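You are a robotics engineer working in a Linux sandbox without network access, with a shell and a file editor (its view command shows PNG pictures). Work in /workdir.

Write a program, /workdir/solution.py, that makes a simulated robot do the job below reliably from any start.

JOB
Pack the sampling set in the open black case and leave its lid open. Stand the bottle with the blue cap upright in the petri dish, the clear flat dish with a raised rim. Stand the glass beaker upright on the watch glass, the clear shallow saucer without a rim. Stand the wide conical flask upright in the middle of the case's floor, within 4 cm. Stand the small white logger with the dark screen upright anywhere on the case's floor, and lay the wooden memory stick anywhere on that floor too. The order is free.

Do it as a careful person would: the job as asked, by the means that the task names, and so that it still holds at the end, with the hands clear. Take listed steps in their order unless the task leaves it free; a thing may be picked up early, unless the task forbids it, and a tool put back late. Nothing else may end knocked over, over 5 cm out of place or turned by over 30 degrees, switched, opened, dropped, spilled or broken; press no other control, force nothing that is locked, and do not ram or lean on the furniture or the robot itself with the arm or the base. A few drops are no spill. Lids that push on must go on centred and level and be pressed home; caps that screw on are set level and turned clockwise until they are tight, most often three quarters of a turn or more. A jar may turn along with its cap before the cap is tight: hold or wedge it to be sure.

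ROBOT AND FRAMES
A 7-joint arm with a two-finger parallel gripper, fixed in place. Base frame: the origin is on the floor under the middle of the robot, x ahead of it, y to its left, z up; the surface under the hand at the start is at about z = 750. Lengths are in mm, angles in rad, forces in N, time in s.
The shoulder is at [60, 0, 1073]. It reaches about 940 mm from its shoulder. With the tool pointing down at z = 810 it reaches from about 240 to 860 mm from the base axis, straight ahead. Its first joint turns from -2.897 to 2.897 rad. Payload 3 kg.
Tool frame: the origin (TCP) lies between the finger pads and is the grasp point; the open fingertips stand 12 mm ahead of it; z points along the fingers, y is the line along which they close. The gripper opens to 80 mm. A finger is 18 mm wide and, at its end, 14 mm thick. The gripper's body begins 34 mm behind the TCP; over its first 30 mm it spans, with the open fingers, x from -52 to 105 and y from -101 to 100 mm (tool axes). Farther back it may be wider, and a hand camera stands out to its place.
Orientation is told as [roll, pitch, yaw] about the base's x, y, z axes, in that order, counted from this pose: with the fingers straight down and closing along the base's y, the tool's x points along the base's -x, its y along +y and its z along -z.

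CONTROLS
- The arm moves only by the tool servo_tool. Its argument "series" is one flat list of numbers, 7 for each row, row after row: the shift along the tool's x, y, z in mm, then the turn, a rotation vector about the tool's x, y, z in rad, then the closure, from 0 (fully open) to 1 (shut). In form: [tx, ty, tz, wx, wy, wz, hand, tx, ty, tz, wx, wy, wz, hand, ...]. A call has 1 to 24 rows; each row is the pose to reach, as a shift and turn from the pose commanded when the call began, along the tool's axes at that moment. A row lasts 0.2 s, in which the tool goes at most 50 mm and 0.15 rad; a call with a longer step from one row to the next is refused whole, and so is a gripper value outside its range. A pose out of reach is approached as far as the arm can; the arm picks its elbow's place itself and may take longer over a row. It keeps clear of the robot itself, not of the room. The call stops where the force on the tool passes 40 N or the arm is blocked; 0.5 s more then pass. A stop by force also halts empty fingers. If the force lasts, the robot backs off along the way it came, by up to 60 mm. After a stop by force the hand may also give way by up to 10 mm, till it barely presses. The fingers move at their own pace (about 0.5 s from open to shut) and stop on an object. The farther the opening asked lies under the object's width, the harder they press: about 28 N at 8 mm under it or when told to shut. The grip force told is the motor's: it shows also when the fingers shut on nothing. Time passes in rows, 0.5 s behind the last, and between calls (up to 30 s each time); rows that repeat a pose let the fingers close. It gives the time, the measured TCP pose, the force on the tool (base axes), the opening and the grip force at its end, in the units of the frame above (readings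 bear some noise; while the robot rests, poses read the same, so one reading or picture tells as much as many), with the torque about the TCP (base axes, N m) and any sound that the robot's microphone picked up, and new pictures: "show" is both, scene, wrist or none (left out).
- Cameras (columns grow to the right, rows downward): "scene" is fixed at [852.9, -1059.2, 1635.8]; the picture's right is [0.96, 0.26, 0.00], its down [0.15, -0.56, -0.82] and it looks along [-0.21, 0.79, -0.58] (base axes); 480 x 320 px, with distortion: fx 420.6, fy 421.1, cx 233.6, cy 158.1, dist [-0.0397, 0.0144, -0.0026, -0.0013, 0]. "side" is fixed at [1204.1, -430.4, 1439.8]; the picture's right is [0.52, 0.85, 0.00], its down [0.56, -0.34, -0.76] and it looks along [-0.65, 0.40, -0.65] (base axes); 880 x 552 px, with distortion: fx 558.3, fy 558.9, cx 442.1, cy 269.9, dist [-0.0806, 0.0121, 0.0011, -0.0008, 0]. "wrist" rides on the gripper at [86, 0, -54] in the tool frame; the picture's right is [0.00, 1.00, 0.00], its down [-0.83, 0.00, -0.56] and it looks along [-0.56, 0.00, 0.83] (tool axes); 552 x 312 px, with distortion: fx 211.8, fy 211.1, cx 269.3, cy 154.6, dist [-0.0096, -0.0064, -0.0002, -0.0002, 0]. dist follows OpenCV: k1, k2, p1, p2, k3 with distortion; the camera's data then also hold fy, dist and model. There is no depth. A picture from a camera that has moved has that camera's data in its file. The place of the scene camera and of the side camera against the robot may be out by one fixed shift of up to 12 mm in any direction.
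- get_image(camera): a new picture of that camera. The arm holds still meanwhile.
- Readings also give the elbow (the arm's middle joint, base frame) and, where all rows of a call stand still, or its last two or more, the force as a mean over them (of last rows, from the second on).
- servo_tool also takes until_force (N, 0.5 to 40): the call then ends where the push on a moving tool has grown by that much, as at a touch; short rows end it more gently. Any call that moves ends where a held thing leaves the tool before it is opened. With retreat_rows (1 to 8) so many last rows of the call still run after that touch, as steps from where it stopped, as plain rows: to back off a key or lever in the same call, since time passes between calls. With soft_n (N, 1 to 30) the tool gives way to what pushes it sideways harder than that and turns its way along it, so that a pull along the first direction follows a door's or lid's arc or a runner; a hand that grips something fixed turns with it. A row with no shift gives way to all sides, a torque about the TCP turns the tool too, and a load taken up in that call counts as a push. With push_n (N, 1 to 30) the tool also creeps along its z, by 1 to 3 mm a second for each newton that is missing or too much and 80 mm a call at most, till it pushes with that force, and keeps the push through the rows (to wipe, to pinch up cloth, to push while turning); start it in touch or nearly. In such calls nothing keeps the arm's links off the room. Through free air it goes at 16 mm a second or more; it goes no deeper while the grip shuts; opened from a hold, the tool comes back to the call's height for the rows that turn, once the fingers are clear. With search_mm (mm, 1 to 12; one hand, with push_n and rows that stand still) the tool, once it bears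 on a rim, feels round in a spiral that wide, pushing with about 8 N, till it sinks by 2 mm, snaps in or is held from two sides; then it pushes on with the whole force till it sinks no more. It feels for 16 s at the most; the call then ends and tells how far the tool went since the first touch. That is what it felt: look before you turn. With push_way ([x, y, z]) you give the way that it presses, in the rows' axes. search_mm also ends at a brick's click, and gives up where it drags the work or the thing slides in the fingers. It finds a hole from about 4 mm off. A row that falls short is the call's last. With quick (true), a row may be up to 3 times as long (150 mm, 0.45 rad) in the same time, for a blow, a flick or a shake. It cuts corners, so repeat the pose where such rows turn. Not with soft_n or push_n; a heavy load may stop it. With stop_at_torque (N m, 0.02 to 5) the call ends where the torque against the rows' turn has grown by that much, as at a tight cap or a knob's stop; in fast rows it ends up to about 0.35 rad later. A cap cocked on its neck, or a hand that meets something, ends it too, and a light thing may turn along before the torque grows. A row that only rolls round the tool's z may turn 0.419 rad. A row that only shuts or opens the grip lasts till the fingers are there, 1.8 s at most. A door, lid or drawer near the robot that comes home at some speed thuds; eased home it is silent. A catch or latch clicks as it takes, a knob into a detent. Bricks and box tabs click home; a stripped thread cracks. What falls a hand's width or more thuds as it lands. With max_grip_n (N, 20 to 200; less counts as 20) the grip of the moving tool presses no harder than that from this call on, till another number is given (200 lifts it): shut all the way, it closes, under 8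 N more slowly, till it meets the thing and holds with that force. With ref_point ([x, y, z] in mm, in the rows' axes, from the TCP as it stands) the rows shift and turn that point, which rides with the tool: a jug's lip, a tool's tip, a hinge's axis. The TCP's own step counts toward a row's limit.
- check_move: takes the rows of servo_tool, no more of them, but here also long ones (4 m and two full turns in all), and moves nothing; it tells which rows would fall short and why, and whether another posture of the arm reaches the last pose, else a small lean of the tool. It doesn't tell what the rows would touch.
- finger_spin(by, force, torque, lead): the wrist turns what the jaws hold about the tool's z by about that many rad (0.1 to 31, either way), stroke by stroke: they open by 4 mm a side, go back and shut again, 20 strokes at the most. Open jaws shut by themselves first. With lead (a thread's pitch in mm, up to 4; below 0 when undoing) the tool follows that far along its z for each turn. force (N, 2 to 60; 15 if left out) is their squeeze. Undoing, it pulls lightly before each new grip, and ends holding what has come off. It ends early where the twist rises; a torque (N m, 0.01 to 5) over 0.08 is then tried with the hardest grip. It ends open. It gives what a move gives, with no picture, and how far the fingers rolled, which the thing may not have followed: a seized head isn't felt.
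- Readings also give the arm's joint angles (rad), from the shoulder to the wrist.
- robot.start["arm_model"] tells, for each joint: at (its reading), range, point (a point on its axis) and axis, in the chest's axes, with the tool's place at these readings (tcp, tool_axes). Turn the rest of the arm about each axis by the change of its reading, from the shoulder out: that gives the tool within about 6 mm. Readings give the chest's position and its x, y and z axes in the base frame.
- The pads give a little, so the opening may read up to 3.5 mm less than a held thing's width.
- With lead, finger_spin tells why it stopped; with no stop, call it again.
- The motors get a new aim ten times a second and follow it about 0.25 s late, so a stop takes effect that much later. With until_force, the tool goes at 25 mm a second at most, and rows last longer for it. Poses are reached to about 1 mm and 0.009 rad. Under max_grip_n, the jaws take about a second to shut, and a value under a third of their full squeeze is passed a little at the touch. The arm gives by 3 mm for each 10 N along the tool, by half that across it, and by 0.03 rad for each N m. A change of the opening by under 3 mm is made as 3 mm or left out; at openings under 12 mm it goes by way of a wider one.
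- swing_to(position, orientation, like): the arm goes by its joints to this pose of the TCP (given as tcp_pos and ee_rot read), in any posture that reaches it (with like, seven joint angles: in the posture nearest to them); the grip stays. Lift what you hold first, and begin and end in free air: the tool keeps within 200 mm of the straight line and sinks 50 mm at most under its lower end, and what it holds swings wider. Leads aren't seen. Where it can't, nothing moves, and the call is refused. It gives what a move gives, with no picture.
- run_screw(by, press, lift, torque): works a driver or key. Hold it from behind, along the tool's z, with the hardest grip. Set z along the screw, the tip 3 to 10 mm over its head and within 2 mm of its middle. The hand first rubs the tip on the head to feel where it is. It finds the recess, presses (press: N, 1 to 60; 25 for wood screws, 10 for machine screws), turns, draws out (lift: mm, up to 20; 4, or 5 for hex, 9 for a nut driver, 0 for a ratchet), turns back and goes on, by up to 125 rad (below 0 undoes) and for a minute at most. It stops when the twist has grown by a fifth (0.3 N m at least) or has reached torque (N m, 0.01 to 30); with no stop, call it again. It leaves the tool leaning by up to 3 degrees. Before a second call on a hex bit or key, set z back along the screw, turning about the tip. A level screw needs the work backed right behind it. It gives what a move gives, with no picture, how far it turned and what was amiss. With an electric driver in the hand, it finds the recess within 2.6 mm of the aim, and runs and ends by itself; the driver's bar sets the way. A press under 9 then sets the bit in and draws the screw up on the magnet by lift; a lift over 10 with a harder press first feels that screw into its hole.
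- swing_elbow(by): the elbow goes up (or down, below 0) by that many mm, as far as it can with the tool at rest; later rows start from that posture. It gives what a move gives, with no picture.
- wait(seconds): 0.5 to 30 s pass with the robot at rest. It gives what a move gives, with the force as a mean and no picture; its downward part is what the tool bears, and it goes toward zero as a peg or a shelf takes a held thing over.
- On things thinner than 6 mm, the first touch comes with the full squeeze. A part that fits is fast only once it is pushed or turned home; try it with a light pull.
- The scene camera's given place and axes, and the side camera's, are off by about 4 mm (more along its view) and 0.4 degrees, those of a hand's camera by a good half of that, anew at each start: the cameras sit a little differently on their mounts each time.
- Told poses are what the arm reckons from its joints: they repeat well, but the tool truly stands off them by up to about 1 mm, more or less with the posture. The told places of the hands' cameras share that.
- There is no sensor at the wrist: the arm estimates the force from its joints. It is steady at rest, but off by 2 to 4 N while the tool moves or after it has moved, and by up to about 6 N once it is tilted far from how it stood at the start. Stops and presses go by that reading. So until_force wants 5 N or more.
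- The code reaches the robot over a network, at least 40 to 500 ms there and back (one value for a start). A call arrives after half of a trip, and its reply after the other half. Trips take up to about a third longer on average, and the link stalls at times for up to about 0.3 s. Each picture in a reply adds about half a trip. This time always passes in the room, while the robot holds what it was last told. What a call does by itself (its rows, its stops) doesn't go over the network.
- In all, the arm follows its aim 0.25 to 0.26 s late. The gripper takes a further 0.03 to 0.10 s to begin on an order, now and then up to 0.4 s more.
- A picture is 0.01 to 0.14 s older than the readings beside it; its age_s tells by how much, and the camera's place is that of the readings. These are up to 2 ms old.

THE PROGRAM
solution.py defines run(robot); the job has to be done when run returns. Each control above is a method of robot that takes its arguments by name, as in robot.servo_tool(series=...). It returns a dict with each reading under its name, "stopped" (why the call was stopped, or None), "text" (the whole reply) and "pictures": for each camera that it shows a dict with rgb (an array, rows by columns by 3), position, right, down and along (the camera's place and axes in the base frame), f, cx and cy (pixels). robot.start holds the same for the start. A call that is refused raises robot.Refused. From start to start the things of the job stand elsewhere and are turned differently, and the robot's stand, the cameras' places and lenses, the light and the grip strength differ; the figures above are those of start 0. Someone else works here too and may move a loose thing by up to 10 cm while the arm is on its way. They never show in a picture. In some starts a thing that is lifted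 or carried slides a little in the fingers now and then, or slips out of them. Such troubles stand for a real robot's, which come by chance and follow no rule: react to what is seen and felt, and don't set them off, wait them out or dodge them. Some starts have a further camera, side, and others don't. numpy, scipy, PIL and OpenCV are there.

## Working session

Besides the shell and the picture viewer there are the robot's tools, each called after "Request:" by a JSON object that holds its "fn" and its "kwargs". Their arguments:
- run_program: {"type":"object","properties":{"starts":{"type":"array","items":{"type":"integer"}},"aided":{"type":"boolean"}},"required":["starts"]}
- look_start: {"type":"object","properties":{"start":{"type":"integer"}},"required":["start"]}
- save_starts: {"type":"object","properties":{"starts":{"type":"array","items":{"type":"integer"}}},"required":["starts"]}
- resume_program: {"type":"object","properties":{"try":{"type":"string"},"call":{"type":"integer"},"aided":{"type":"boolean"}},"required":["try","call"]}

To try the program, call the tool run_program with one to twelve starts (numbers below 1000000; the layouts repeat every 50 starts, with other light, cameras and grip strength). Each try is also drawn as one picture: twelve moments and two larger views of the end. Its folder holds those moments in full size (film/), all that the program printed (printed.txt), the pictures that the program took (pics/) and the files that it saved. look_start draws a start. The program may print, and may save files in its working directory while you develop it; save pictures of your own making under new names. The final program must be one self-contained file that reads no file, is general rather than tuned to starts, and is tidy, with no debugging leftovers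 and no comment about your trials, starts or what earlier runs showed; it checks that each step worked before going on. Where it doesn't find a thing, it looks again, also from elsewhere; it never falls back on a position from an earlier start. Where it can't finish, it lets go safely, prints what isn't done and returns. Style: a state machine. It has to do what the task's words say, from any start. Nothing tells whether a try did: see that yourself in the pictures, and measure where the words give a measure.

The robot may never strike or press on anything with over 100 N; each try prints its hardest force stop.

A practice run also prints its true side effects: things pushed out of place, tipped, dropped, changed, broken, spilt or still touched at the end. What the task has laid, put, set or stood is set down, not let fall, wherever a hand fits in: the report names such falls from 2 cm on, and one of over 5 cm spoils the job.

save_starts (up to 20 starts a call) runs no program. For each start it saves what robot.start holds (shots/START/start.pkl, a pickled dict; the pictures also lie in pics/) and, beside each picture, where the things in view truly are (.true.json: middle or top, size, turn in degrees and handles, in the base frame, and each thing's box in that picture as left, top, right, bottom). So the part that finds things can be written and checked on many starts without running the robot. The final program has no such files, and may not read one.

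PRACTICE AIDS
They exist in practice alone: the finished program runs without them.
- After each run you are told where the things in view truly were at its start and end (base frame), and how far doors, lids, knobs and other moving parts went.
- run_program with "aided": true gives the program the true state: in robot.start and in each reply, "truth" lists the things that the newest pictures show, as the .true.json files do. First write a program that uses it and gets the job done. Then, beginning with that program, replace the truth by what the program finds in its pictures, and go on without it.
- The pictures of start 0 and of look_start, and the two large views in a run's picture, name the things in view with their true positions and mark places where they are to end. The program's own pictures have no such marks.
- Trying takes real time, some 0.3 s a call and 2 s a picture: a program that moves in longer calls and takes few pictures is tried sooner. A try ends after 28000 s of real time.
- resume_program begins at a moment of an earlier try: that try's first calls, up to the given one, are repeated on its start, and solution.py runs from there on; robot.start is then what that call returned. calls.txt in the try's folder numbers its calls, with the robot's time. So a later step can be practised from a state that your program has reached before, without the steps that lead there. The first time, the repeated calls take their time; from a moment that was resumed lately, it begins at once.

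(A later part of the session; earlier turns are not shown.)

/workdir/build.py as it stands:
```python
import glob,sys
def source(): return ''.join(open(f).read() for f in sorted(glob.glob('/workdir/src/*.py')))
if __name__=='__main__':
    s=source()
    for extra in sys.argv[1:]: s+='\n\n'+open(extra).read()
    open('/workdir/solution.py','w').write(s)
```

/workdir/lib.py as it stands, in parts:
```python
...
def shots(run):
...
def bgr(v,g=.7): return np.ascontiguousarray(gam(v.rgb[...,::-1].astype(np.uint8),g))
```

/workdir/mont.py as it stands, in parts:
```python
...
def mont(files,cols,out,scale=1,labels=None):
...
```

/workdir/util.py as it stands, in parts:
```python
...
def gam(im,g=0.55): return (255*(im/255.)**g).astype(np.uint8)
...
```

```bash
cd /workdir && cat src/e_things.py src/f_plan.py
```

```text
# ---------------------------------------------------------------- the things and how they are held

def stance_pose(stance):
    """Tool poses for stances: rows of x, y, z, yaw and tilt."""
    return pose(tool_axes(stance[..., 3], stance[..., 4]), stance[..., :3])


def stance_of(tool):
    yaw = np.arctan2(-tool[0, 1], tool[1, 1])
    return np.array([*tool[:3, 3], yaw, np.arctan2(*-(turn(2, -yaw) @ tool[:3, 2])[::2])])


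def stance_at(spot, grip):
    """The stances that take things at spots (x, y, z, yaw) by grips, which are stances in their frames."""
    spot, grip = np.asarray(spot, float), np.asarray(grip, float)
    at = spot[..., :3] + (turn(2, spot[..., 3]) @ grip[..., :3, None])[..., 0]
    return np.concatenate([at, np.stack(np.broadcast_arrays(spot[..., 3] + grip[..., 3], grip[..., 4]), -1)], -1)


def spot_frame(spot):
    return flat_pose(*np.moveaxis(np.asarray(spot, float), -1, 0))


def shifted(stance, shift):
    shift = np.asarray(shift, float)
    return stance + np.concatenate([shift, np.zeros(shift.shape[:-1] + (stance.shape[-1] - 3,))], -1)


def backed_off(stance, distance):
    return shifted(stance, -distance * stance_pose(stance)[..., :3, 2])


class Grip:
    """One way to hold a thing: the stances that do it, the width held and how much it is disliked."""

    def __init__(self, yaws, tilt, height, width, opening, cost, back=0.0):
        yaws = np.asarray(yaws, float)
        self.stances = np.column_stack([back * np.cos(yaws), back * np.sin(yaws), np.full(len(yaws), height),
                                        yaws, np.full(len(yaws), tilt)])
        self.width, self.opening, self.cost = width, opening, cost


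class Kind:
    """A thing's shape, as solids and as balls in the frame of its foot, and its grips."""

    def __init__(self, name, height, solids, cover, grips):
        self.name, self.height, self.solids, self.cover = name, height, solids, cover
        self.grips = [g for g in grips if clearance(
            apply(stance_pose(g.stances[:1]), PALM_BALLS[:, :3]), PALM_BALLS[:, 3], solids)[0] > 3]


def round_cover(*rings):
    """Balls that line a round thing, ring by ring of radius and height."""
    return np.vstack([balls(ring(r - 6, z, 16 if r > 25 else 8), 6) for r, z in rings])


def block_cover(half_x, half_y, height, radius):
    steps = [np.linspace(low + radius, high - radius, int((high - low) / (3 * radius)) + 2)
             for low, high in ((-half_x, half_x), (-half_y, half_y), (0, height))]
    return balls(np.unique(grid(*steps), axis=0), radius + 0.5)


ALL_YAWS = np.radians(np.arange(0, 360, 15))
ALONG, ACROSS = np.array([0, np.pi]), np.array([QUARTER, -QUARTER])


def tilts(*degrees):
    return np.radians(sorted({sign * d for d in degrees for sign in (1, -1)}))


BOTTLE = Kind("bottle", 142, [Cone(0, 100, 35, 35), Cone(100, 116, 35, 22), Cone(116, 142, 23.5, 23.5)],
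              round_cover((35, 6), (35, 24), (35, 42), (35, 60), (35, 78), (35, 96), (23.5, 122), (23.5, 136)),
              [Grip(ALL_YAWS, t, 130, 47, 76, abs(t)) for t in tilts(0, 10, 20, 30, 45, 60)])
BEAKER = Kind("beaker", 95, [Cone(0, 95, 35.5, 35.5)],
              round_cover((35, 6), (35, 24), (35, 42), (35, 60), (35, 76), (39, 89)),
              [Grip(ALL_YAWS, t, 80 + 6 * abs(t), 69, 80, 2 * abs(t)) for t in tilts(0, 8, 15, 22, 30, 38)])
FLASK = Kind("flask", 145, [Cone(0, 14, 42, 42), Cone(14, 105, 42, 17), Cone(105, 145, 18, 18)],
             round_cover((42, 6), (40, 22), (35, 40), (29, 62), (23, 85), (18, 110), (18, 139)),
             [Grip(ALL_YAWS, t, 126, 33, 70, abs(t)) for t in tilts(0, 15, 30, 45, 60)])
LOGGER = Kind("logger", 76, [Block((-34, -14, 0), (34, 14, 70)), Block((-26, -14, 70), (26, 14, 78))],
              block_cover(34, 14, 76, 6),
              [Grip(ALONG, t, 58, 28, 60, abs(t), np.clip(22 * t, -17, 17)) for t in tilts(0, 15, 30, 42, 52, 62, 72)]
              + [Grip(ACROSS, t, 55, 68, 80, 0.7 + abs(t)) for t in tilts(0, 15, 30, 42, 52, 62, 72)])
STICK = Kind("stick", 10, [Block((-10.5, -32, 0), (10.5, 32, 10))], block_cover(10.5, 32, 10, 4.5),
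             [Grip(yaws, t, 1.5 + 12 * np.cos(t) + 8 * abs(np.sin(t)), width, opening, cost + abs(t))
              for yaws, width, opening, cost in ((ACROSS, 21, 40, 0), (ACROSS, 21, 29, 0.6), (ALONG, 64, 78, 1))
              for t in tilts(0, 12, 24, 36, 48)])
KINDS = [STICK, LOGGER, BEAKER, BOTTLE, FLASK]


# ---------------------------------------------------------------- planning moves

TRUNK = [Cone(-400, 130, 105, 105, pose(at=SHOULDER)), Block((-260, -190, 0), (190, 190, 745))]
HAND_CORNERS = np.vstack([balls(grid([0], [-76, 76], [-98, -60]), 30), PALM_BALLS[-3:-2]])
ARM_SLACK = 8.0
SWIVELS = (0, 0.6, -0.6, 1.2, -1.2)
LONGEST_SWING = np.array([1.0, 0.9, 1.0, 0.9, 1.4, 1.2, 2.0])


def straight(*stances, count=5):
    """Evenly spaced stances along the lines through the given ones, without the first."""
    share = np.linspace(0, 1, count + 1)[1:, None]
    return np.concatenate([a[..., None, :] + share * (b - a)[..., None, :]
                           for a, b in zip(stances, stances[1:])], -2)


def crowding(gap, least):
    """The cost of coming that close to something; below the least gap it is endless."""
    return np.where(gap < least, np.inf, 10 / np.maximum(gap + 2, 1))


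def best_of(costs, count):
    order = np.argsort(costs)[:count]
    return order[np.isfinite(costs[order])]


class Space:
    """The room as it stands for a hand with some opening, and with a thing held by some stance."""

    def __init__(self, solids, opening, kind=None, held=None):
        self.solids, self.cover, self.upright = list(solids), hand_balls(opening), None
        if kind is not None:
            thing = inverse(stance_pose(held))
            self.cover = np.vstack([self.cover, balls(apply(thing, kind.cover[:, :3]), kind.cover[:, 3])])
            self.upright = thing[:3, 2]

    def tool_gap(self, tools):
        return clearance(apply(tools, self.cover[:, :3]), self.cover[:, 3], self.solids + TRUNK)

    def hand_gap(self, stances):
        return self.tool_gap(stance_pose(stances))

    def arm_gap(self, frames):
        """How far the arm stays from the room and from its own hand."""
        corners = apply(inverse(frames[..., 4, :, :]) @ frames[..., 7, :, :], HAND_CORNERS[:, :3])
        forearm = ARM_BALLS[4]
        apart = np.linalg.norm(corners[..., None, :] - forearm[:, :3], axis=-1) - HAND_CORNERS[:, 3:] - forearm[:, 3]
        return np.minimum(clearance(*arm_balls(frames), self.solids, 40 + ARM_SLACK) - ARM_SLACK, apart.min((-1, -2)) + 10)

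    def gap(self, joints):
        frames = link_frames(joints)
        return np.minimum(self.arm_gap(frames), self.tool_gap(frames[..., 7, :, :]))

    def arm_cost(self, joints):
        """The cost of postures, for nearness to the room, to the joints' limits and to a straight wrist."""
        slack = np.minimum(joints - JOINT_LOW, JOINT_HIGH - joints).min(-1)
        return (crowding(self.arm_gap(link_frames(joints)), 2) + 0.04 / (slack + 0.03)
                + 0.03 / (np.abs(joints[..., 5]) + 0.02) + 0.1 * np.abs(joints[..., 2]))

    def posture_cost(self, stances):
        """The cost of the most natural posture that reaches each stance; endless if there is none."""
        cost = np.full(len(stances), np.inf)
        goals = stance_pose(stances)
        near = np.linalg.norm(goals[:, :3, 3] - 207 * goals[:, :3, 2] - SHOULDER, axis=1) < 805
        for swivel in SWIVELS:
            todo = np.flatnonzero(near & np.isinf(cost))
            if len(todo):
                joints, reached = natural_joints(goals[todo], swivel)
                cost[todo[reached]] = self.arm_cost(joints[reached])
        return cost

    def follow(self, joints, paths):
        """The postures in which the arm ends these paths of stances, and the worst cost on the way."""
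        joints = np.array(np.broadcast_to(joints, (len(paths), 7)))
        cost = np.zeros(len(paths))
        for k in range(paths.shape[1]):
            alive = np.flatnonzero(np.isfinite(cost))
            if len(alive):
                after, reached = solve_joints(stance_pose(paths[alive, k]), joints[alive], 8)
                smooth = np.abs(after - joints[alive]).max(1) < 0.4
                joints[alive] = after
                cost[alive] = np.where(reached & smooth, np.maximum(cost[alive], self.arm_cost(after)), np.inf)
        return joints, cost

    def entries(self, paths, costs, tightest=0):
        """Postures from which the arm can follow the paths: each one's path, joints and cost."""
        index = np.tile(np.arange(len(paths)), len(SWIVELS))
        joints, reached = natural_joints(stance_pose(paths[index, tightest]), np.repeat(SWIVELS, len(paths)))
        index, joints = index[reached], joints[reached]
        first, before = self.follow(joints, paths[index, tightest::-1])
        after = self.follow(joints, paths[index, tightest:])[1]
        cost = costs[index] + np.maximum(before, after)
        keep = best_of(cost, 40)
        return index[keep], first[keep], cost[keep]

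    def righted(self, tools):
        """The tool poses, turned as little as it takes to hold any load upright."""
        if self.upright is None:
            return tools
        lean = tools[:, :3, :3] @ self.upright
        axis = np.cross(lean, UP)
        axis *= (np.arccos(np.clip(lean[:, 2], -1, 1)) / (np.linalg.norm(axis, axis=1) + 1e-9))[:, None]
        return pose(from_rotvec(axis) @ tools[:, :3, :3], tools[:, :3, 3])

    def stations(self, joints, goals, count, spread, random):
        """Free postures strewn about the ways from the joints to the goals, any load upright."""
        share = np.clip(random.uniform(-0.25, 1.25, (count, 1)), 0, 1)
        seeds = joints + share * (goals[random.integers(len(goals), size=count)] - joints)
        size = spread * random.uniform(0.1, 1, (count, 1))
        seeds = np.clip(seeds + size * random.normal(0, 0.15, (count, 7)) * LONGEST_SWING, JOINT_LOW, JOINT_HIGH)
        tools = tool_pose(seeds)
        inward = (tools[:, :3, 3] - SHOULDER) * (1, 1, 0) * random.uniform(-0.1, 0.3, (count, 1))
        shift = random.normal(0, 50, (count, 3)) + random.uniform(0, 280, (count, 1)) * UP - inward
        found = solve_joints(self.righted(moved(tools, size * shift)), seeds, 8)[0]
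        for _ in range(3):
            found = solve_joints(self.righted(tool_pose(found)), found, 2)[0]
        tools = tool_pose(found)
        return found[(np.abs(self.righted(tools) - tools).max((1, 2)) < 0.03) & (self.gap(found) > 20)]

    def swing_cost(self, a, b, gap_a, gap_b):
        """The cost of going by the joints from postures a to b, whose own gaps are given."""
        share = np.linspace(0, 1, 17)[1:-1, None]
        frames = link_frames(a[:, None] + share * (b - a)[:, None])
        tools, ends = frames[..., 7, :, :], tool_pose(np.stack([a, b], 1))[..., :3, 3]
        gap = np.minimum(self.arm_gap(frames), self.tool_gap(tools))
        away = np.linalg.norm(tools[..., None, :3, 3] - ends[:, None], axis=-1)
        least = np.minimum(18, (np.stack([gap_a, gap_b], 1)[:, None] - 2 + 0.1 * away).min(-1))
        bad = (ends[..., 2].min(1) - tools[..., 2, 3].min(1) > 35) | (away.sum(-1).max(1) > away[:, 0].sum(-1) + 90)
        if self.upright is not None:
            bad |= (tools[..., 2, :3] @ self.upright).min(1) < np.cos(0.17)
        return np.where(bad, np.inf, 3 * (crowding(gap, least) - crowding(40, 0)).mean(1))

    def route(self, joints, goals, costs):
        """The postures through which the arm swings to the most worthwhile goal, and its index; or None."""
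        random = np.random.default_rng(0)
        for count, spread in ((130, 1.0), (260, 1.6), (500, 2.0), (900, 1.4)) if len(goals) else ():
            likely = goals[best_of(costs + 0.4 * np.abs((goals - joints) / LONGEST_SWING).max(1), int(8 * spread))]
            way = self.search(np.vstack([joints, goals, self.stations(joints, likely, count, spread, random)]), costs)
            if way:
                return way
        return None

    def search(self, nodes, costs):
        """The cheapest way from the first node to one of those behind it that have costs, trying few swings."""
        gaps, goals = self.gap(nodes), np.arange(len(costs)) + 1
        apart = np.abs((nodes[:, None] - nodes) / LONGEST_SWING)
        hoped = np.where(apart.max(-1) < 1, 0.12 + 0.25 * np.linalg.norm(apart, axis=-1) ** 1.5, np.inf)
        tried, found = np.isinf(hoped) | np.eye(len(nodes), dtype=bool), None
        for batch in (15, 30, 60, 120, 200, 300, 400, 500, 600, 700, 800):
            before = dijkstra(hoped, indices=0)
            after = (dijkstra(hoped, indices=goals) + costs[:, None]).min(0)
            if np.isinf(after[0]) or (found and found[0] < after[0] + 0.1 + batch / 250):
                break
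            through = np.where(tried, np.inf, before[:, None] + hoped + after)
            i, j = np.unravel_index(best_of(through.ravel(), batch), through.shape)
            if len(i):
                hoped[i, j] = hoped[j, i] = hoped[i, j] + self.swing_cost(nodes[i], nodes[j], gaps[i], gaps[j])
                tried[i, j] = tried[j, i] = True
            length, previous = dijkstra(np.where(tried, hoped, np.inf), indices=0, return_predecessors=True)
            for goal in best_of(length[goals] + costs, 1):
                way = [goals[goal]]
                while previous[way[0]] > 0:
                    way.insert(0, previous[way[0]])
                found = length[goals[goal]] + costs[goal], nodes[way], goal
        return found and found[1:]
```

```bash
cd /workdir && cat src/g_world.py src/h_robot.py x/aided.py t5.py
```

```text
# ---------------------------------------------------------------- what is known of the room, and how to pack it

FLOOR_LEVEL = BENCH_Z + FLOOR_Z
PETRI, WATCH_GLASS = "petri dish", "watch glass"
DISH_SOLIDS = {PETRI: [Cone(0, 14, 44, 44)], WATCH_GLASS: [Cone(0, 13, 40, 40)]}
DISH_FOR = {BOTTLE: PETRI, BEAKER: WATCH_GLASS}
SEAT = {PETRI: 2.0, WATCH_GLASS: 9.0}
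APPROACH, LIFT = 65.0, 25.0


class World:
    """The frames of the furniture, the spots (x, y, z, yaw) of the things, and what else is in the way."""

    def __init__(self):
        self.workstation = self.case = None
        self.spots, self.dishes, self.clutter = {}, {}, {}
        self.packed = set()

    def furniture(self):
        return ([BENCH] + placed(WORKSTATION, self.workstation)
                + placed(CASE_WALLS + [CASE_FLOOR, LID, LID_CATCH], self.case))

    def solids(self, without=(), floors=True):
        found = [s for s in self.furniture() if floors or s.frame[2, 3] + s.half[2] > FLOOR_LEVEL + 1]
        found += [s for kind, spot in self.spots.items() if kind not in without
                  for s in placed(kind.solids, spot_frame(spot))]
        found += [s for name, spot in self.dishes.items() if name not in without
                  for s in placed(DISH_SOLIDS[name], spot_frame(spot))]
        return found + [s for name, group in self.clutter.items() if name not in without for s in group]

    def in_case(self, points):
        return apply(inverse(self.case), points)

    def berths(self, kind):
        """Places on which the thing may be stood, and the cost of each."""
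        if kind in DISH_FOR:
            name = DISH_FOR[kind]
            return (self.dishes[name][:3] + SEAT[name] * UP)[None], np.zeros(1)
        if kind is FLASK:
            local = grid(np.arange(-32, 33, 8), np.arange(-32, 33, 8), [FLOOR_Z])
            off = np.hypot(local[:, 0], local[:, 1])
            return apply(self.case, local[off < 34]), (off[off < 34] / 28) ** 2
        local = grid(np.arange(-112, 113, 16), np.arange(-96, 97, 16), [FLOOR_Z])
        return apply(self.case, local), np.zeros(len(local))

    def kept_free(self, kind):
        """The room that the things still to come will need."""
        solids = []
        for other in (BOTTLE, BEAKER, FLASK):
            if other is not kind and other not in self.packed and kind not in DISH_FOR:
                points, cost = self.berths(other)
                if other is FLASK:
                    around = self.solids(without=[FLASK, kind], floors=False)
                    cost = cost + crowding(clearance(points[:, None] + FLASK.cover[:, :3], FLASK.cover[:, 3], around), -50)
                solids.append(Cone(0, other.height, 44, 40, pose(at=points[np.argmin(cost)])))
        return solids


def pick_ways(world, kind, grip):
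    """Paths from the air into the grip and up again with the thing, and their costs."""
    stances = stance_at(world.spots[kind], grip.stances)
    paths = np.concatenate([backed_off(stances[:, None], np.linspace(APPROACH, 0, 5)[:, None]),
                            straight(stances, shifted(stances, LIFT * UP), count=2)], 1)
    space = Space(world.solids(without=[kind]), grip.opening)
    beside = Space([s for s in space.solids if s.frame[2, 3] + s.half[2] > world.spots[kind][2] + 1], grip.opening)
    cost = grip.cost + crowding(beside.hand_gap(paths).min(1), 1) + np.where(space.hand_gap(stances) < 0, np.inf, 0)
    if kind is BEAKER:
        cost += np.where(np.abs(np.sin(grip.stances[:, 3])) > 0.75, np.inf, 0)
    return paths, cost


def place_ways(world, kind, held, opening):
    """Paths that lower a thing held by that stance onto a berth and back off, their costs and the thing's spots."""
    points, cost = world.berths(kind)
    pairs = grid(np.arange(len(points)), ALL_YAWS - held[3] + yaw_of(world.case))
    index = pairs[:, 0].astype(int)
    spots, cost = np.column_stack([points[index], pairs[:, 1]]), cost[index]
    without = [kind, DISH_FOR.get(kind)]
    beside, space = world.solids(without, floors=False), Space(world.solids(without), opening)
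    if kind not in DISH_FOR:
        cover = apply(spot_frame(spots), kind.cover[:, :3])
        cost = cost + crowding(clearance(cover, kind.cover[:, 3], beside + world.kept_free(kind)), 3)
    stances = stance_at(spots, held)
    keep = best_of(cost, 900)
    cost[keep] += crowding(Space(beside, opening).hand_gap(stances[keep]), 2)
    keep = keep[best_of(cost[keep], 300)]
    keep = keep[best_of(cost[keep] + space.posture_cost(stances[keep]), 40)]
    spots, stances, cost = spots[keep], stances[keep], cost[keep]
    aside = -14 * world.case[:3, 1] * (kind in DISH_FOR)
    down = straight(shifted(stances, 90 * UP + aside * 4 / 3), shifted(stances, 54 * UP + aside * 2 / 3),
                    shifted(stances, 18 * UP), stances, count=2)
    paths = np.concatenate([down, straight(stances, backed_off(stances, APPROACH), count=4)], 1)
    cost += np.where((Space(beside, opening, kind, held).hand_gap(down).min(1) < (-2 if kind in DISH_FOR else 2))
                     | (space.hand_gap(paths).min(1) < 0), np.inf, 0)
    keep = best_of(cost, 40)
    return paths[keep], cost[keep], spots[keep]


GRIP_STEP, SET_STEP = 4, 5


def plan_placing(world, kind, held, grip, joints):
    """The swings that carry a held thing over its berth, the path from there and the thing's spot; or None."""
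    paths, costs, spots = place_ways(world, kind, held, grip.opening)
    space = Space(world.solids(without=[kind]), grip.width, kind, held)
    index, postures, costs = space.entries(paths, costs, SET_STEP)
    route = space.route(joints, postures, costs)
    return route and (route[0], paths[index[route[1]]], spots[index[route[1]]])


def plan_picking(world, kind, joints, opening):
    """The best grip by which the thing can be fetched and packed, its stance and the swings to it; or None."""
    space, options, ranked = Space(world.solids(without=[kind]), opening), [], []
    for grip in kind.grips:
        paths, cost = pick_ways(world, kind, grip)
        keep = best_of(cost, 24)
        total = cost[keep] + space.posture_cost(paths[keep, GRIP_STEP])
        if np.isfinite(total).any():
            keep = keep[best_of(total, 14)]
            options.append((total.min(), grip, grip.stances[keep], paths[keep], cost[keep]))
    for least, grip, stances, paths, cost in sorted(options, key=lambda o: o[0]):
        if len(ranked) >= 4 and least + 1.2 > min(r[0] for r in ranked):
            break
        ways, placing, _ = place_ways(world, kind, stances[0], grip.opening)
        placing = space.entries(ways[:8], placing[:8], SET_STEP)[2]
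        index, postures, cost = space.entries(paths, cost, GRIP_STEP)
        if len(placing) and len(cost):
            ranked.append((cost.min() + placing.min(), grip, stances[index], paths[index], postures, cost))
    for total, grip, stances, paths, postures, cost in sorted(ranked, key=lambda r: r[0])[:6]:
        route = Space(world.solids(), max(opening, grip.opening)).route(joints, postures, cost)
        if route:
            swings, k = route
            onward = plan_placing(world, kind, stances[k], grip, space.follow(postures[k], paths[k, None])[0][0])
            if onward:
                return grip, stances[k], swings, total, onward
    return None


def plan_look(space, joints, target, eyes, costs, blinds):
    """The swings that aim the hand's camera at the target from one of the eyes, past the blinds; or None."""
    for solid in blinds:
        costs = costs + np.where(solid.hides(target, eyes), np.inf, 0)
    keep = best_of(costs, 25)
    along = target - eyes[keep]
    bearing, dip = np.arctan2(along[:, 1], along[:, 0]), np.arctan2(np.hypot(along[:, 0], along[:, 1]), along[:, 2])
    rolls = ALL_YAWS[::2]
    cameras = pose((turn(2, bearing) @ turn(1, dip))[:, None] @ turn(2, rolls), eyes[keep, None]).reshape(-1, 4, 4)
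    tools = cameras @ inverse(CAMERA_MOUNT)
    costs = np.repeat(costs[keep], len(rolls)) + crowding(space.tool_gap(tools), 22) + 0.5 * (1 + tools[:, 2, 2])
    keep = best_of(costs, 300)
    postures, reached = natural_joints(tools[keep])
    costs = np.where(reached & (space.gap(postures) > 15), costs[keep] + space.arm_cost(postures), np.inf)
    keep = best_of(costs + 0.3 * np.abs((postures - joints) / LONGEST_SWING).max(1), 30)
    route = space.route(joints, postures[keep], costs[keep])
    return route and route[0]


def eyes_about(wanted, spread):
    """Places for the camera round the wanted one, and what it costs to settle for each."""
    offsets = np.vstack([np.zeros(3), np.random.default_rng(0).normal(0, spread, (24, 3)) * np.linspace(0.3, 1.6, 24)[:, None]])
    return wanted + offsets, 0.6 * np.linalg.norm(offsets, axis=1) / spread


# ---------------------------------------------------------------- driving the robot

FULL_OPENING = 80.0


class Arm:
    """The robot's controls, with the last readings and the pose and opening last asked for."""

    def __init__(self, robot):
        self.robot, self.reading = robot, robot.start
        self.aim, self.asked = self.tool, FULL_OPENING

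    @property
    def joints(self):
        return np.array(self.reading["joint angles"])

    @property
    def opening(self):
        return self.reading["opening"]

    @property
    def tool(self):
        return pose(Rotation.from_euler("xyz", self.reading["ee_rot"]).as_matrix() @ TOOL_DOWN, self.reading["tcp_pos"])

    @property
    def stance(self):
        return stance_of(self.aim)

    def note(self, reply, aim):
        """Take in a move's reply; true if the tool got where it was sent."""
        self.reading = reply
        arrived = not reply["stopped"] and np.linalg.norm(self.tool[:3, 3] - aim[:3, 3]) < 5
        self.aim = aim if arrived else self.tool
        return arrived

    def swing(self, postures):
        """Go by the joints through the postures; false if that was cut short."""
        for joints in postures:
            goal = tool_pose(joints)
            angles = Rotation.from_matrix(goal[:3, :3] @ TOOL_DOWN).as_euler("xyz")
            try:
                reply = self.robot.swing_to(position=goal[:3, 3].tolist(), orientation=angles.tolist(),
                                            like=joints.tolist())
            except self.robot.Refused:
                return False
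            if not self.note(reply, goal) or np.abs(self.joints - joints).max() > 0.5:
                return False
        return True

    def slide(self, *legs, **options):
        """Go straight through legs of (pose, mm a row); false if that was cut short."""
        poses = [self.aim]
        for goal, pace in legs:
            way = inverse(poses[-1]) @ goal
            count = int(max(np.linalg.norm(way[:3, 3]) / pace, np.linalg.norm(rotvec(way[:3, :3])) / 0.08) + 0.999)
            first = poses[-1]
            poses += [between(first, goal, (k + 1) / count) for k in range(count)]
        poses = poses[1:] or poses
        for chunk in range(0, len(poses), 24):
            steps = inverse(self.aim) @ np.array(poses[chunk:chunk + 24])
            closure = np.full(len(steps), 1 - self.asked / FULL_OPENING)
            series = np.column_stack([steps[:, :3, 3], rotvec(steps[:, :3, :3]), closure])
            if not self.note(self.robot.servo_tool(series=series.ravel().tolist(), **options), self.aim @ steps[-1]):
                return False
        return True

    def jaws(self, opening):
        self.asked = opening
        self.slide()

    def view(self, camera="wrist"):
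        picture = self.robot.get_image(camera=camera)["pictures"][camera]
        return View(picture, self.joints, self.opening, camera == "wrist")
import pickle,time
NAMES={'water bottle':BOTTLE,'lab beaker':BEAKER,'conical flask':FLASK,'room logger':LOGGER,'wooden memory stick':STICK}
class Rec:
    "records every reply"
    def __init__(self,robot):
        self.r=robot;self.start=robot.start;self.Refused=robot.Refused;self.log=[('start',{},robot.start,'')];self.T={};self.tag='';self.up(robot.start);self.f=open('log.txt','w')
    def up(self,r):
        for t in r.get('truth',[]): self.T[t['name']]=t
    def say(self,*a): print(*a,file=self.f,flush=True)
    def __getattr__(self,n):
        def call(**k):
            try: r=getattr(self.r,n)(**k)
            except self.Refused as e: self.say('REFUSED',n,e);raise
            self.log.append((n,k,r,self.tag));self.up(r)
            if 'time' in r: self.say(len(self.log)-1,self.tag,n,r['time'],r['tcp_pos'],r['force'],r['opening'],r['finger_force'],r['stopped'] or '',[l for l in r['text'].split('\n') if l.split(':')[0] not in ('time','tcp_pos','ee_rot','force','wrist_torque','opening','finger_force','joint angles','elbow','chest position','chest axes',"joints allow a turn about the tool's z of")] or '')
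            else: self.say(len(self.log)-1,self.tag,n,k)
            return r
        return call
def run(robot):
    np.set_printoptions(suppress=True,precision=1,linewidth=200)
    R=Rec(robot)
    try: job(R)
    finally: pickle.dump(R.log,open('log.pkl','wb'))
def job(R):
    arm=Arm(R);w=World();d=R.start
    views=[View(p,arm.joints,80,c=='wrist') for c,p in d['pictures'].items()]
    w.workstation,_=find_workstation(views);w.case,_=find_case(views,w.workstation)
    def sync():
        T=R.T
        if 'tool case' in T:
            t=T['tool case'];c=t.get('centre',t.get('top'));w.case=flat_pose(c[0],c[1],750,np.radians(t['yaw']))
        for n,k in NAMES.items():
            if n in T:
                t=T[n];s=np.array([*t['centre'][:2],t['foot_top_z'][0],np.radians(t['yaw'])])
                if k in w.spots and k not in w.packed and np.abs(s-w.spots[k])[:3].max()>3 and k is not cur[0]: R.say('MOVED',n,w.spots[k],s)
                w.spots[k]=s
        for n in (PETRI,WATCH_GLASS):
            if n in T: w.dishes[n]=np.array([*T[n]['centre'][:2],754,0])
        for n in T:
            t=T[n]
            if ('black box' in n or 'spanner' in n or ('stick' in n and 'wooden' not in n) or 'dongle' in n) and 'size' in t and 'foot_top_z' in t:
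                hx,hy=t['size'][0]/2,t['size'][1]/2
                if 'box' in n and 75<t['tilt']<105: hy=t['size'][2]/2+3
                w.clutter[n]=[Block((-hx,-hy,t['foot_top_z'][0]),(hx,hy,t['foot_top_z'][1]),flat_pose(*t['centre'][:2],0,np.radians(t['yaw'])))]
    cur=[None];sync()
    def look(target,eye,tag,spread=40):
        R.tag=tag;e,c=eyes_about(np.array(eye,float),spread)
        sw=plan_look(Space(w.solids()+[Block((-2000,-2000,0),(2000,2000,900))],80),arm.joints,np.array(target,float),e,c,placed([LID],w.case)+placed([MONITOR],w.workstation))
        if sw is None: R.say('no view',tag);return
        arm.swing(sw);arm.view();sync()
    for b in (-0.8,0.2): look([480*np.cos(b),480*np.sin(b),750],[420*np.cos(b),420*np.sin(b),1200],'bench')
    look(*apply(w.workstation,[(170,70,96),(170,-60,340)]),'pc')
    for e in ((-170,-60,270),(0,-170,280),(170,-60,270)): look(*apply(w.case,[(0,20,10),e]),'case')
    R.tag='fixed';arm.view('scene')
    for k in KINDS:
        cur[0]=None
        for attempt in range(3):
            p=plan_picking(w,k,arm.joints,arm.opening)
            if p is None: print('no plan',k.name);break
            grip,held,swings,total,_=p;R.tag=k.name+' pre';R.say(k.name,held,grip.width)
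            if arm.asked<grip.opening-3: arm.jaws(grip.opening)
            if not arm.swing(swings): continue
            if abs(arm.asked-grip.opening)>1: arm.jaws(grip.opening)
            old=w.spots[k].copy();arm.view();sync()
            if np.abs(old-w.spots[k])[:3].max()>8: continue
            cur[0]=k;st=stance_at(w.spots[k],held);R.tag=k.name+' in'
            arm.slide((stance_pose(backed_off(st,30)),12))
            arm.slide((stance_pose(st),5),until_force=7);arm.jaws(0);R.tag=k.name+' shut'
            R.tag=k.name+' lift';ok=arm.slide((stance_pose(shifted(st,LIFT*UP)),8));arm.view()
            R.say('held',R.T[[n for n in NAMES if NAMES[n] is k][0]])
            if arm.opening<grip.width-8: R.say('lost');arm.jaws(grip.opening);arm.slide((stance_pose(backed_off(st,APPROACH)),15));arm.view();sync();continue
            p=plan_placing(w,k,held,grip,arm.joints)
            if p is None: print('no placing',k.name);return
            swings,path,spot=p;R.tag=k.name+' carry'
            if not arm.swing(swings): print('carry stopped',k.name,arm.reading['stopped']);arm.view();arm.view('scene');return
            arm.view();R.say('held',R.T[[n for n in NAMES if NAMES[n] is k][0]]);R.tag=k.name+' down'
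            arm.slide((stance_pose(path[3]),12));arm.view();R.say('held',R.T[[n for n in NAMES if NAMES[n] is k][0]],spot)
            arm.slide((stance_pose(shifted(path[5],5*UP)),3),(stance_pose(shifted(path[5],-8*UP)),1),until_force=5);R.say('down',arm.tool[:3,3]-path[5,:3])
            R.tag=k.name+' set';arm.jaws(grip.opening)
            arm.slide((stance_pose(backed_off(arm.stance,APPROACH)),12));R.tag=k.name+' left';arm.view();sync();w.packed.add(k)
            t=R.T[[n for n in NAMES if NAMES[n] is k][0]];R.say('left',t);R.say('RESULT',k.name,np.array(t['centre'][:2])-spot[:2],t['foot_top_z'],t['tilt']);break
    arm.jaws(80)
    for e in ((-130,-100,300),(130,-100,300)): look(*apply(w.case,[(0,20,10),e]),'end')
from lib import *
NAMES={'water bottle':BOTTLE,'lab beaker':BEAKER,'conical flask':FLASK,'room logger':LOGGER,'wooden memory stick':STICK}
WS=pickle.load(open('ws_scene,side,wrist.pkl','rb'))
WS[47]=flat_pose(360,582,750,0)
def alltruth(s):
    T={}
    for k in (s%50,s%50+50):
        if os.path.exists(f'shots/{k}'): T={**truth(k),**T}
    return T
def trueworld(s):
    T=alltruth(s);w=World();w.case=truecase(s);w.workstation=WS[s]
    for n,k in NAMES.items():
        if n in T: t=T[n];w.spots[k]=np.array([*t['centre'][:2],t['foot_top_z'][0],np.radians(t['yaw'])])
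    for n,p in ((PETRI,(-90,68,4)),(WATCH_GLASS,(90,68,4))): w.dishes[n]=np.array([*apply(w.case,[p])[0],0])
    return w
if __name__=='__main__':
  for s in map(int,sys.argv[1:]):
    w=trueworld(s);d=start(s);q=np.array(d['joint angles']);out=f'{s}: ';t0=time.time()
    for k in KINDS:
        if k not in w.spots: out+=f' {k.name} unknown |';continue
        p=plan_picking(w,k,q,80)
        if p is None: out+=f' {k.name} FAIL |';continue
        grip,held,swings,total,(sw2,way,spot)=p
        out+=f' {k.name[:3]} w{grip.width} t{np.degrees(held[4]):.0f} c{total:.1f} n{len(swings)},{len(sw2)} |'
        q=Space([],80).follow(sw2[-1],way[None])[0][0];w.spots[k]=spot;w.packed.add(k)
    print(out,round(time.time()-t0),'s',flush=True)
```

View /workdir/start0/pics/000_side.png

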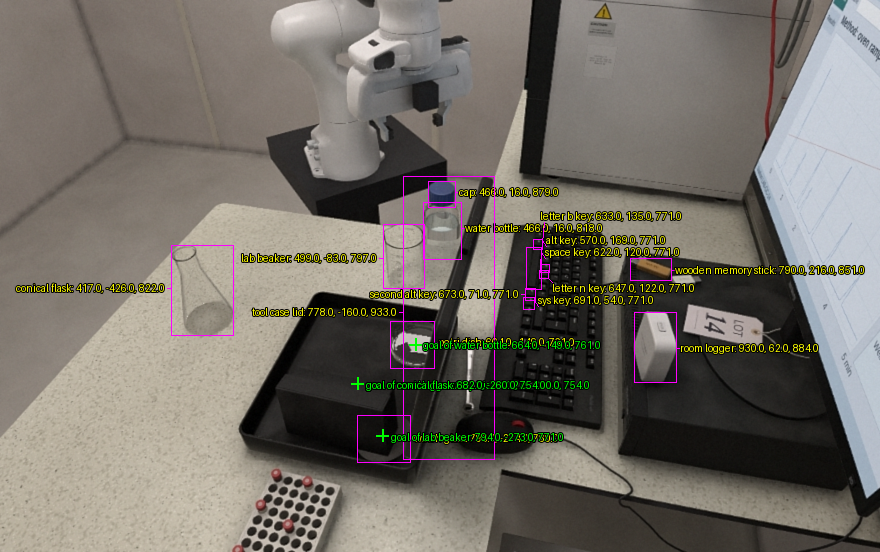

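```bash
cd /workdir && cat > t8.py <<'E'
from lib import *
ims=[];labs=[]
for run in ['006_start3','007_start50','007_start52','007_start75']:
    S=shots(run)
    for sh in S:
        if sh['tag'] in('bench','pc') :
            ims.append(bgr(sh['view'],.8));labs.append(run[-2:]+' '+sh['tag'])
mont(ims,3,'v/a.png',1,labs)
E
python t8.py; ls runs
```

```text
004_start0
005_start0
005_start3
006_start10
006_start3
006_start8
007_start50
007_start52
007_start55
007_start57
007_start67
007_start68
007_start75
007_start79
007_start85
007_start86
```

View /workdir/v/a.png

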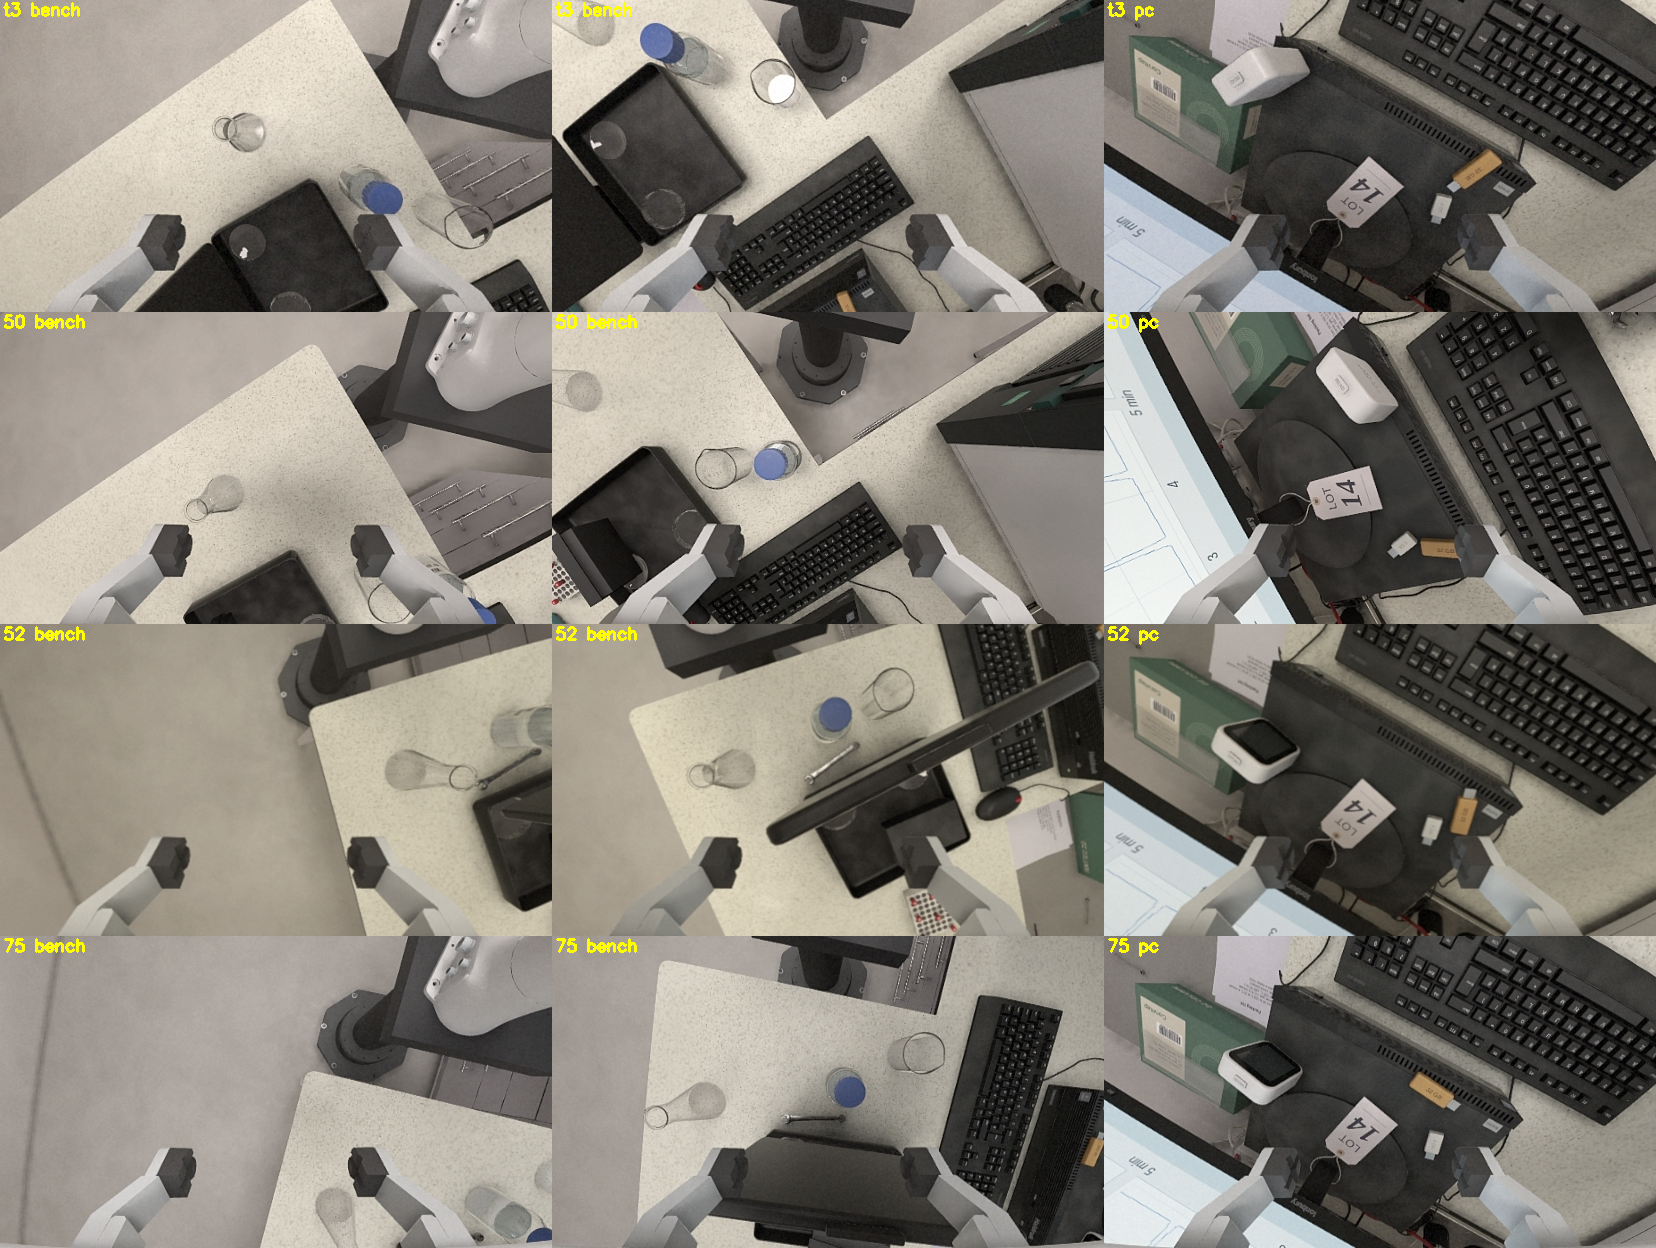

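```bash
cd /workdir && cat > t8.py <<'E'
from lib import *
ims=[];labs=[]
for run in ['007_start50','007_start52','007_start55','007_start57','007_start85']:
    S=shots(run)
    for sh in S:
        if sh['tag'] in('case',) :
            ims.append(np.clip(gam(sh['view'].rgb[...,::-1].astype(np.uint8),.6)*1.5-30,0,255).astype(np.uint8));labs.append(run[-2:]+' '+sh['tag'])
mont(ims,3,'v/a.png',1,labs)
E
python t8.py
```

```text
(no output)
```

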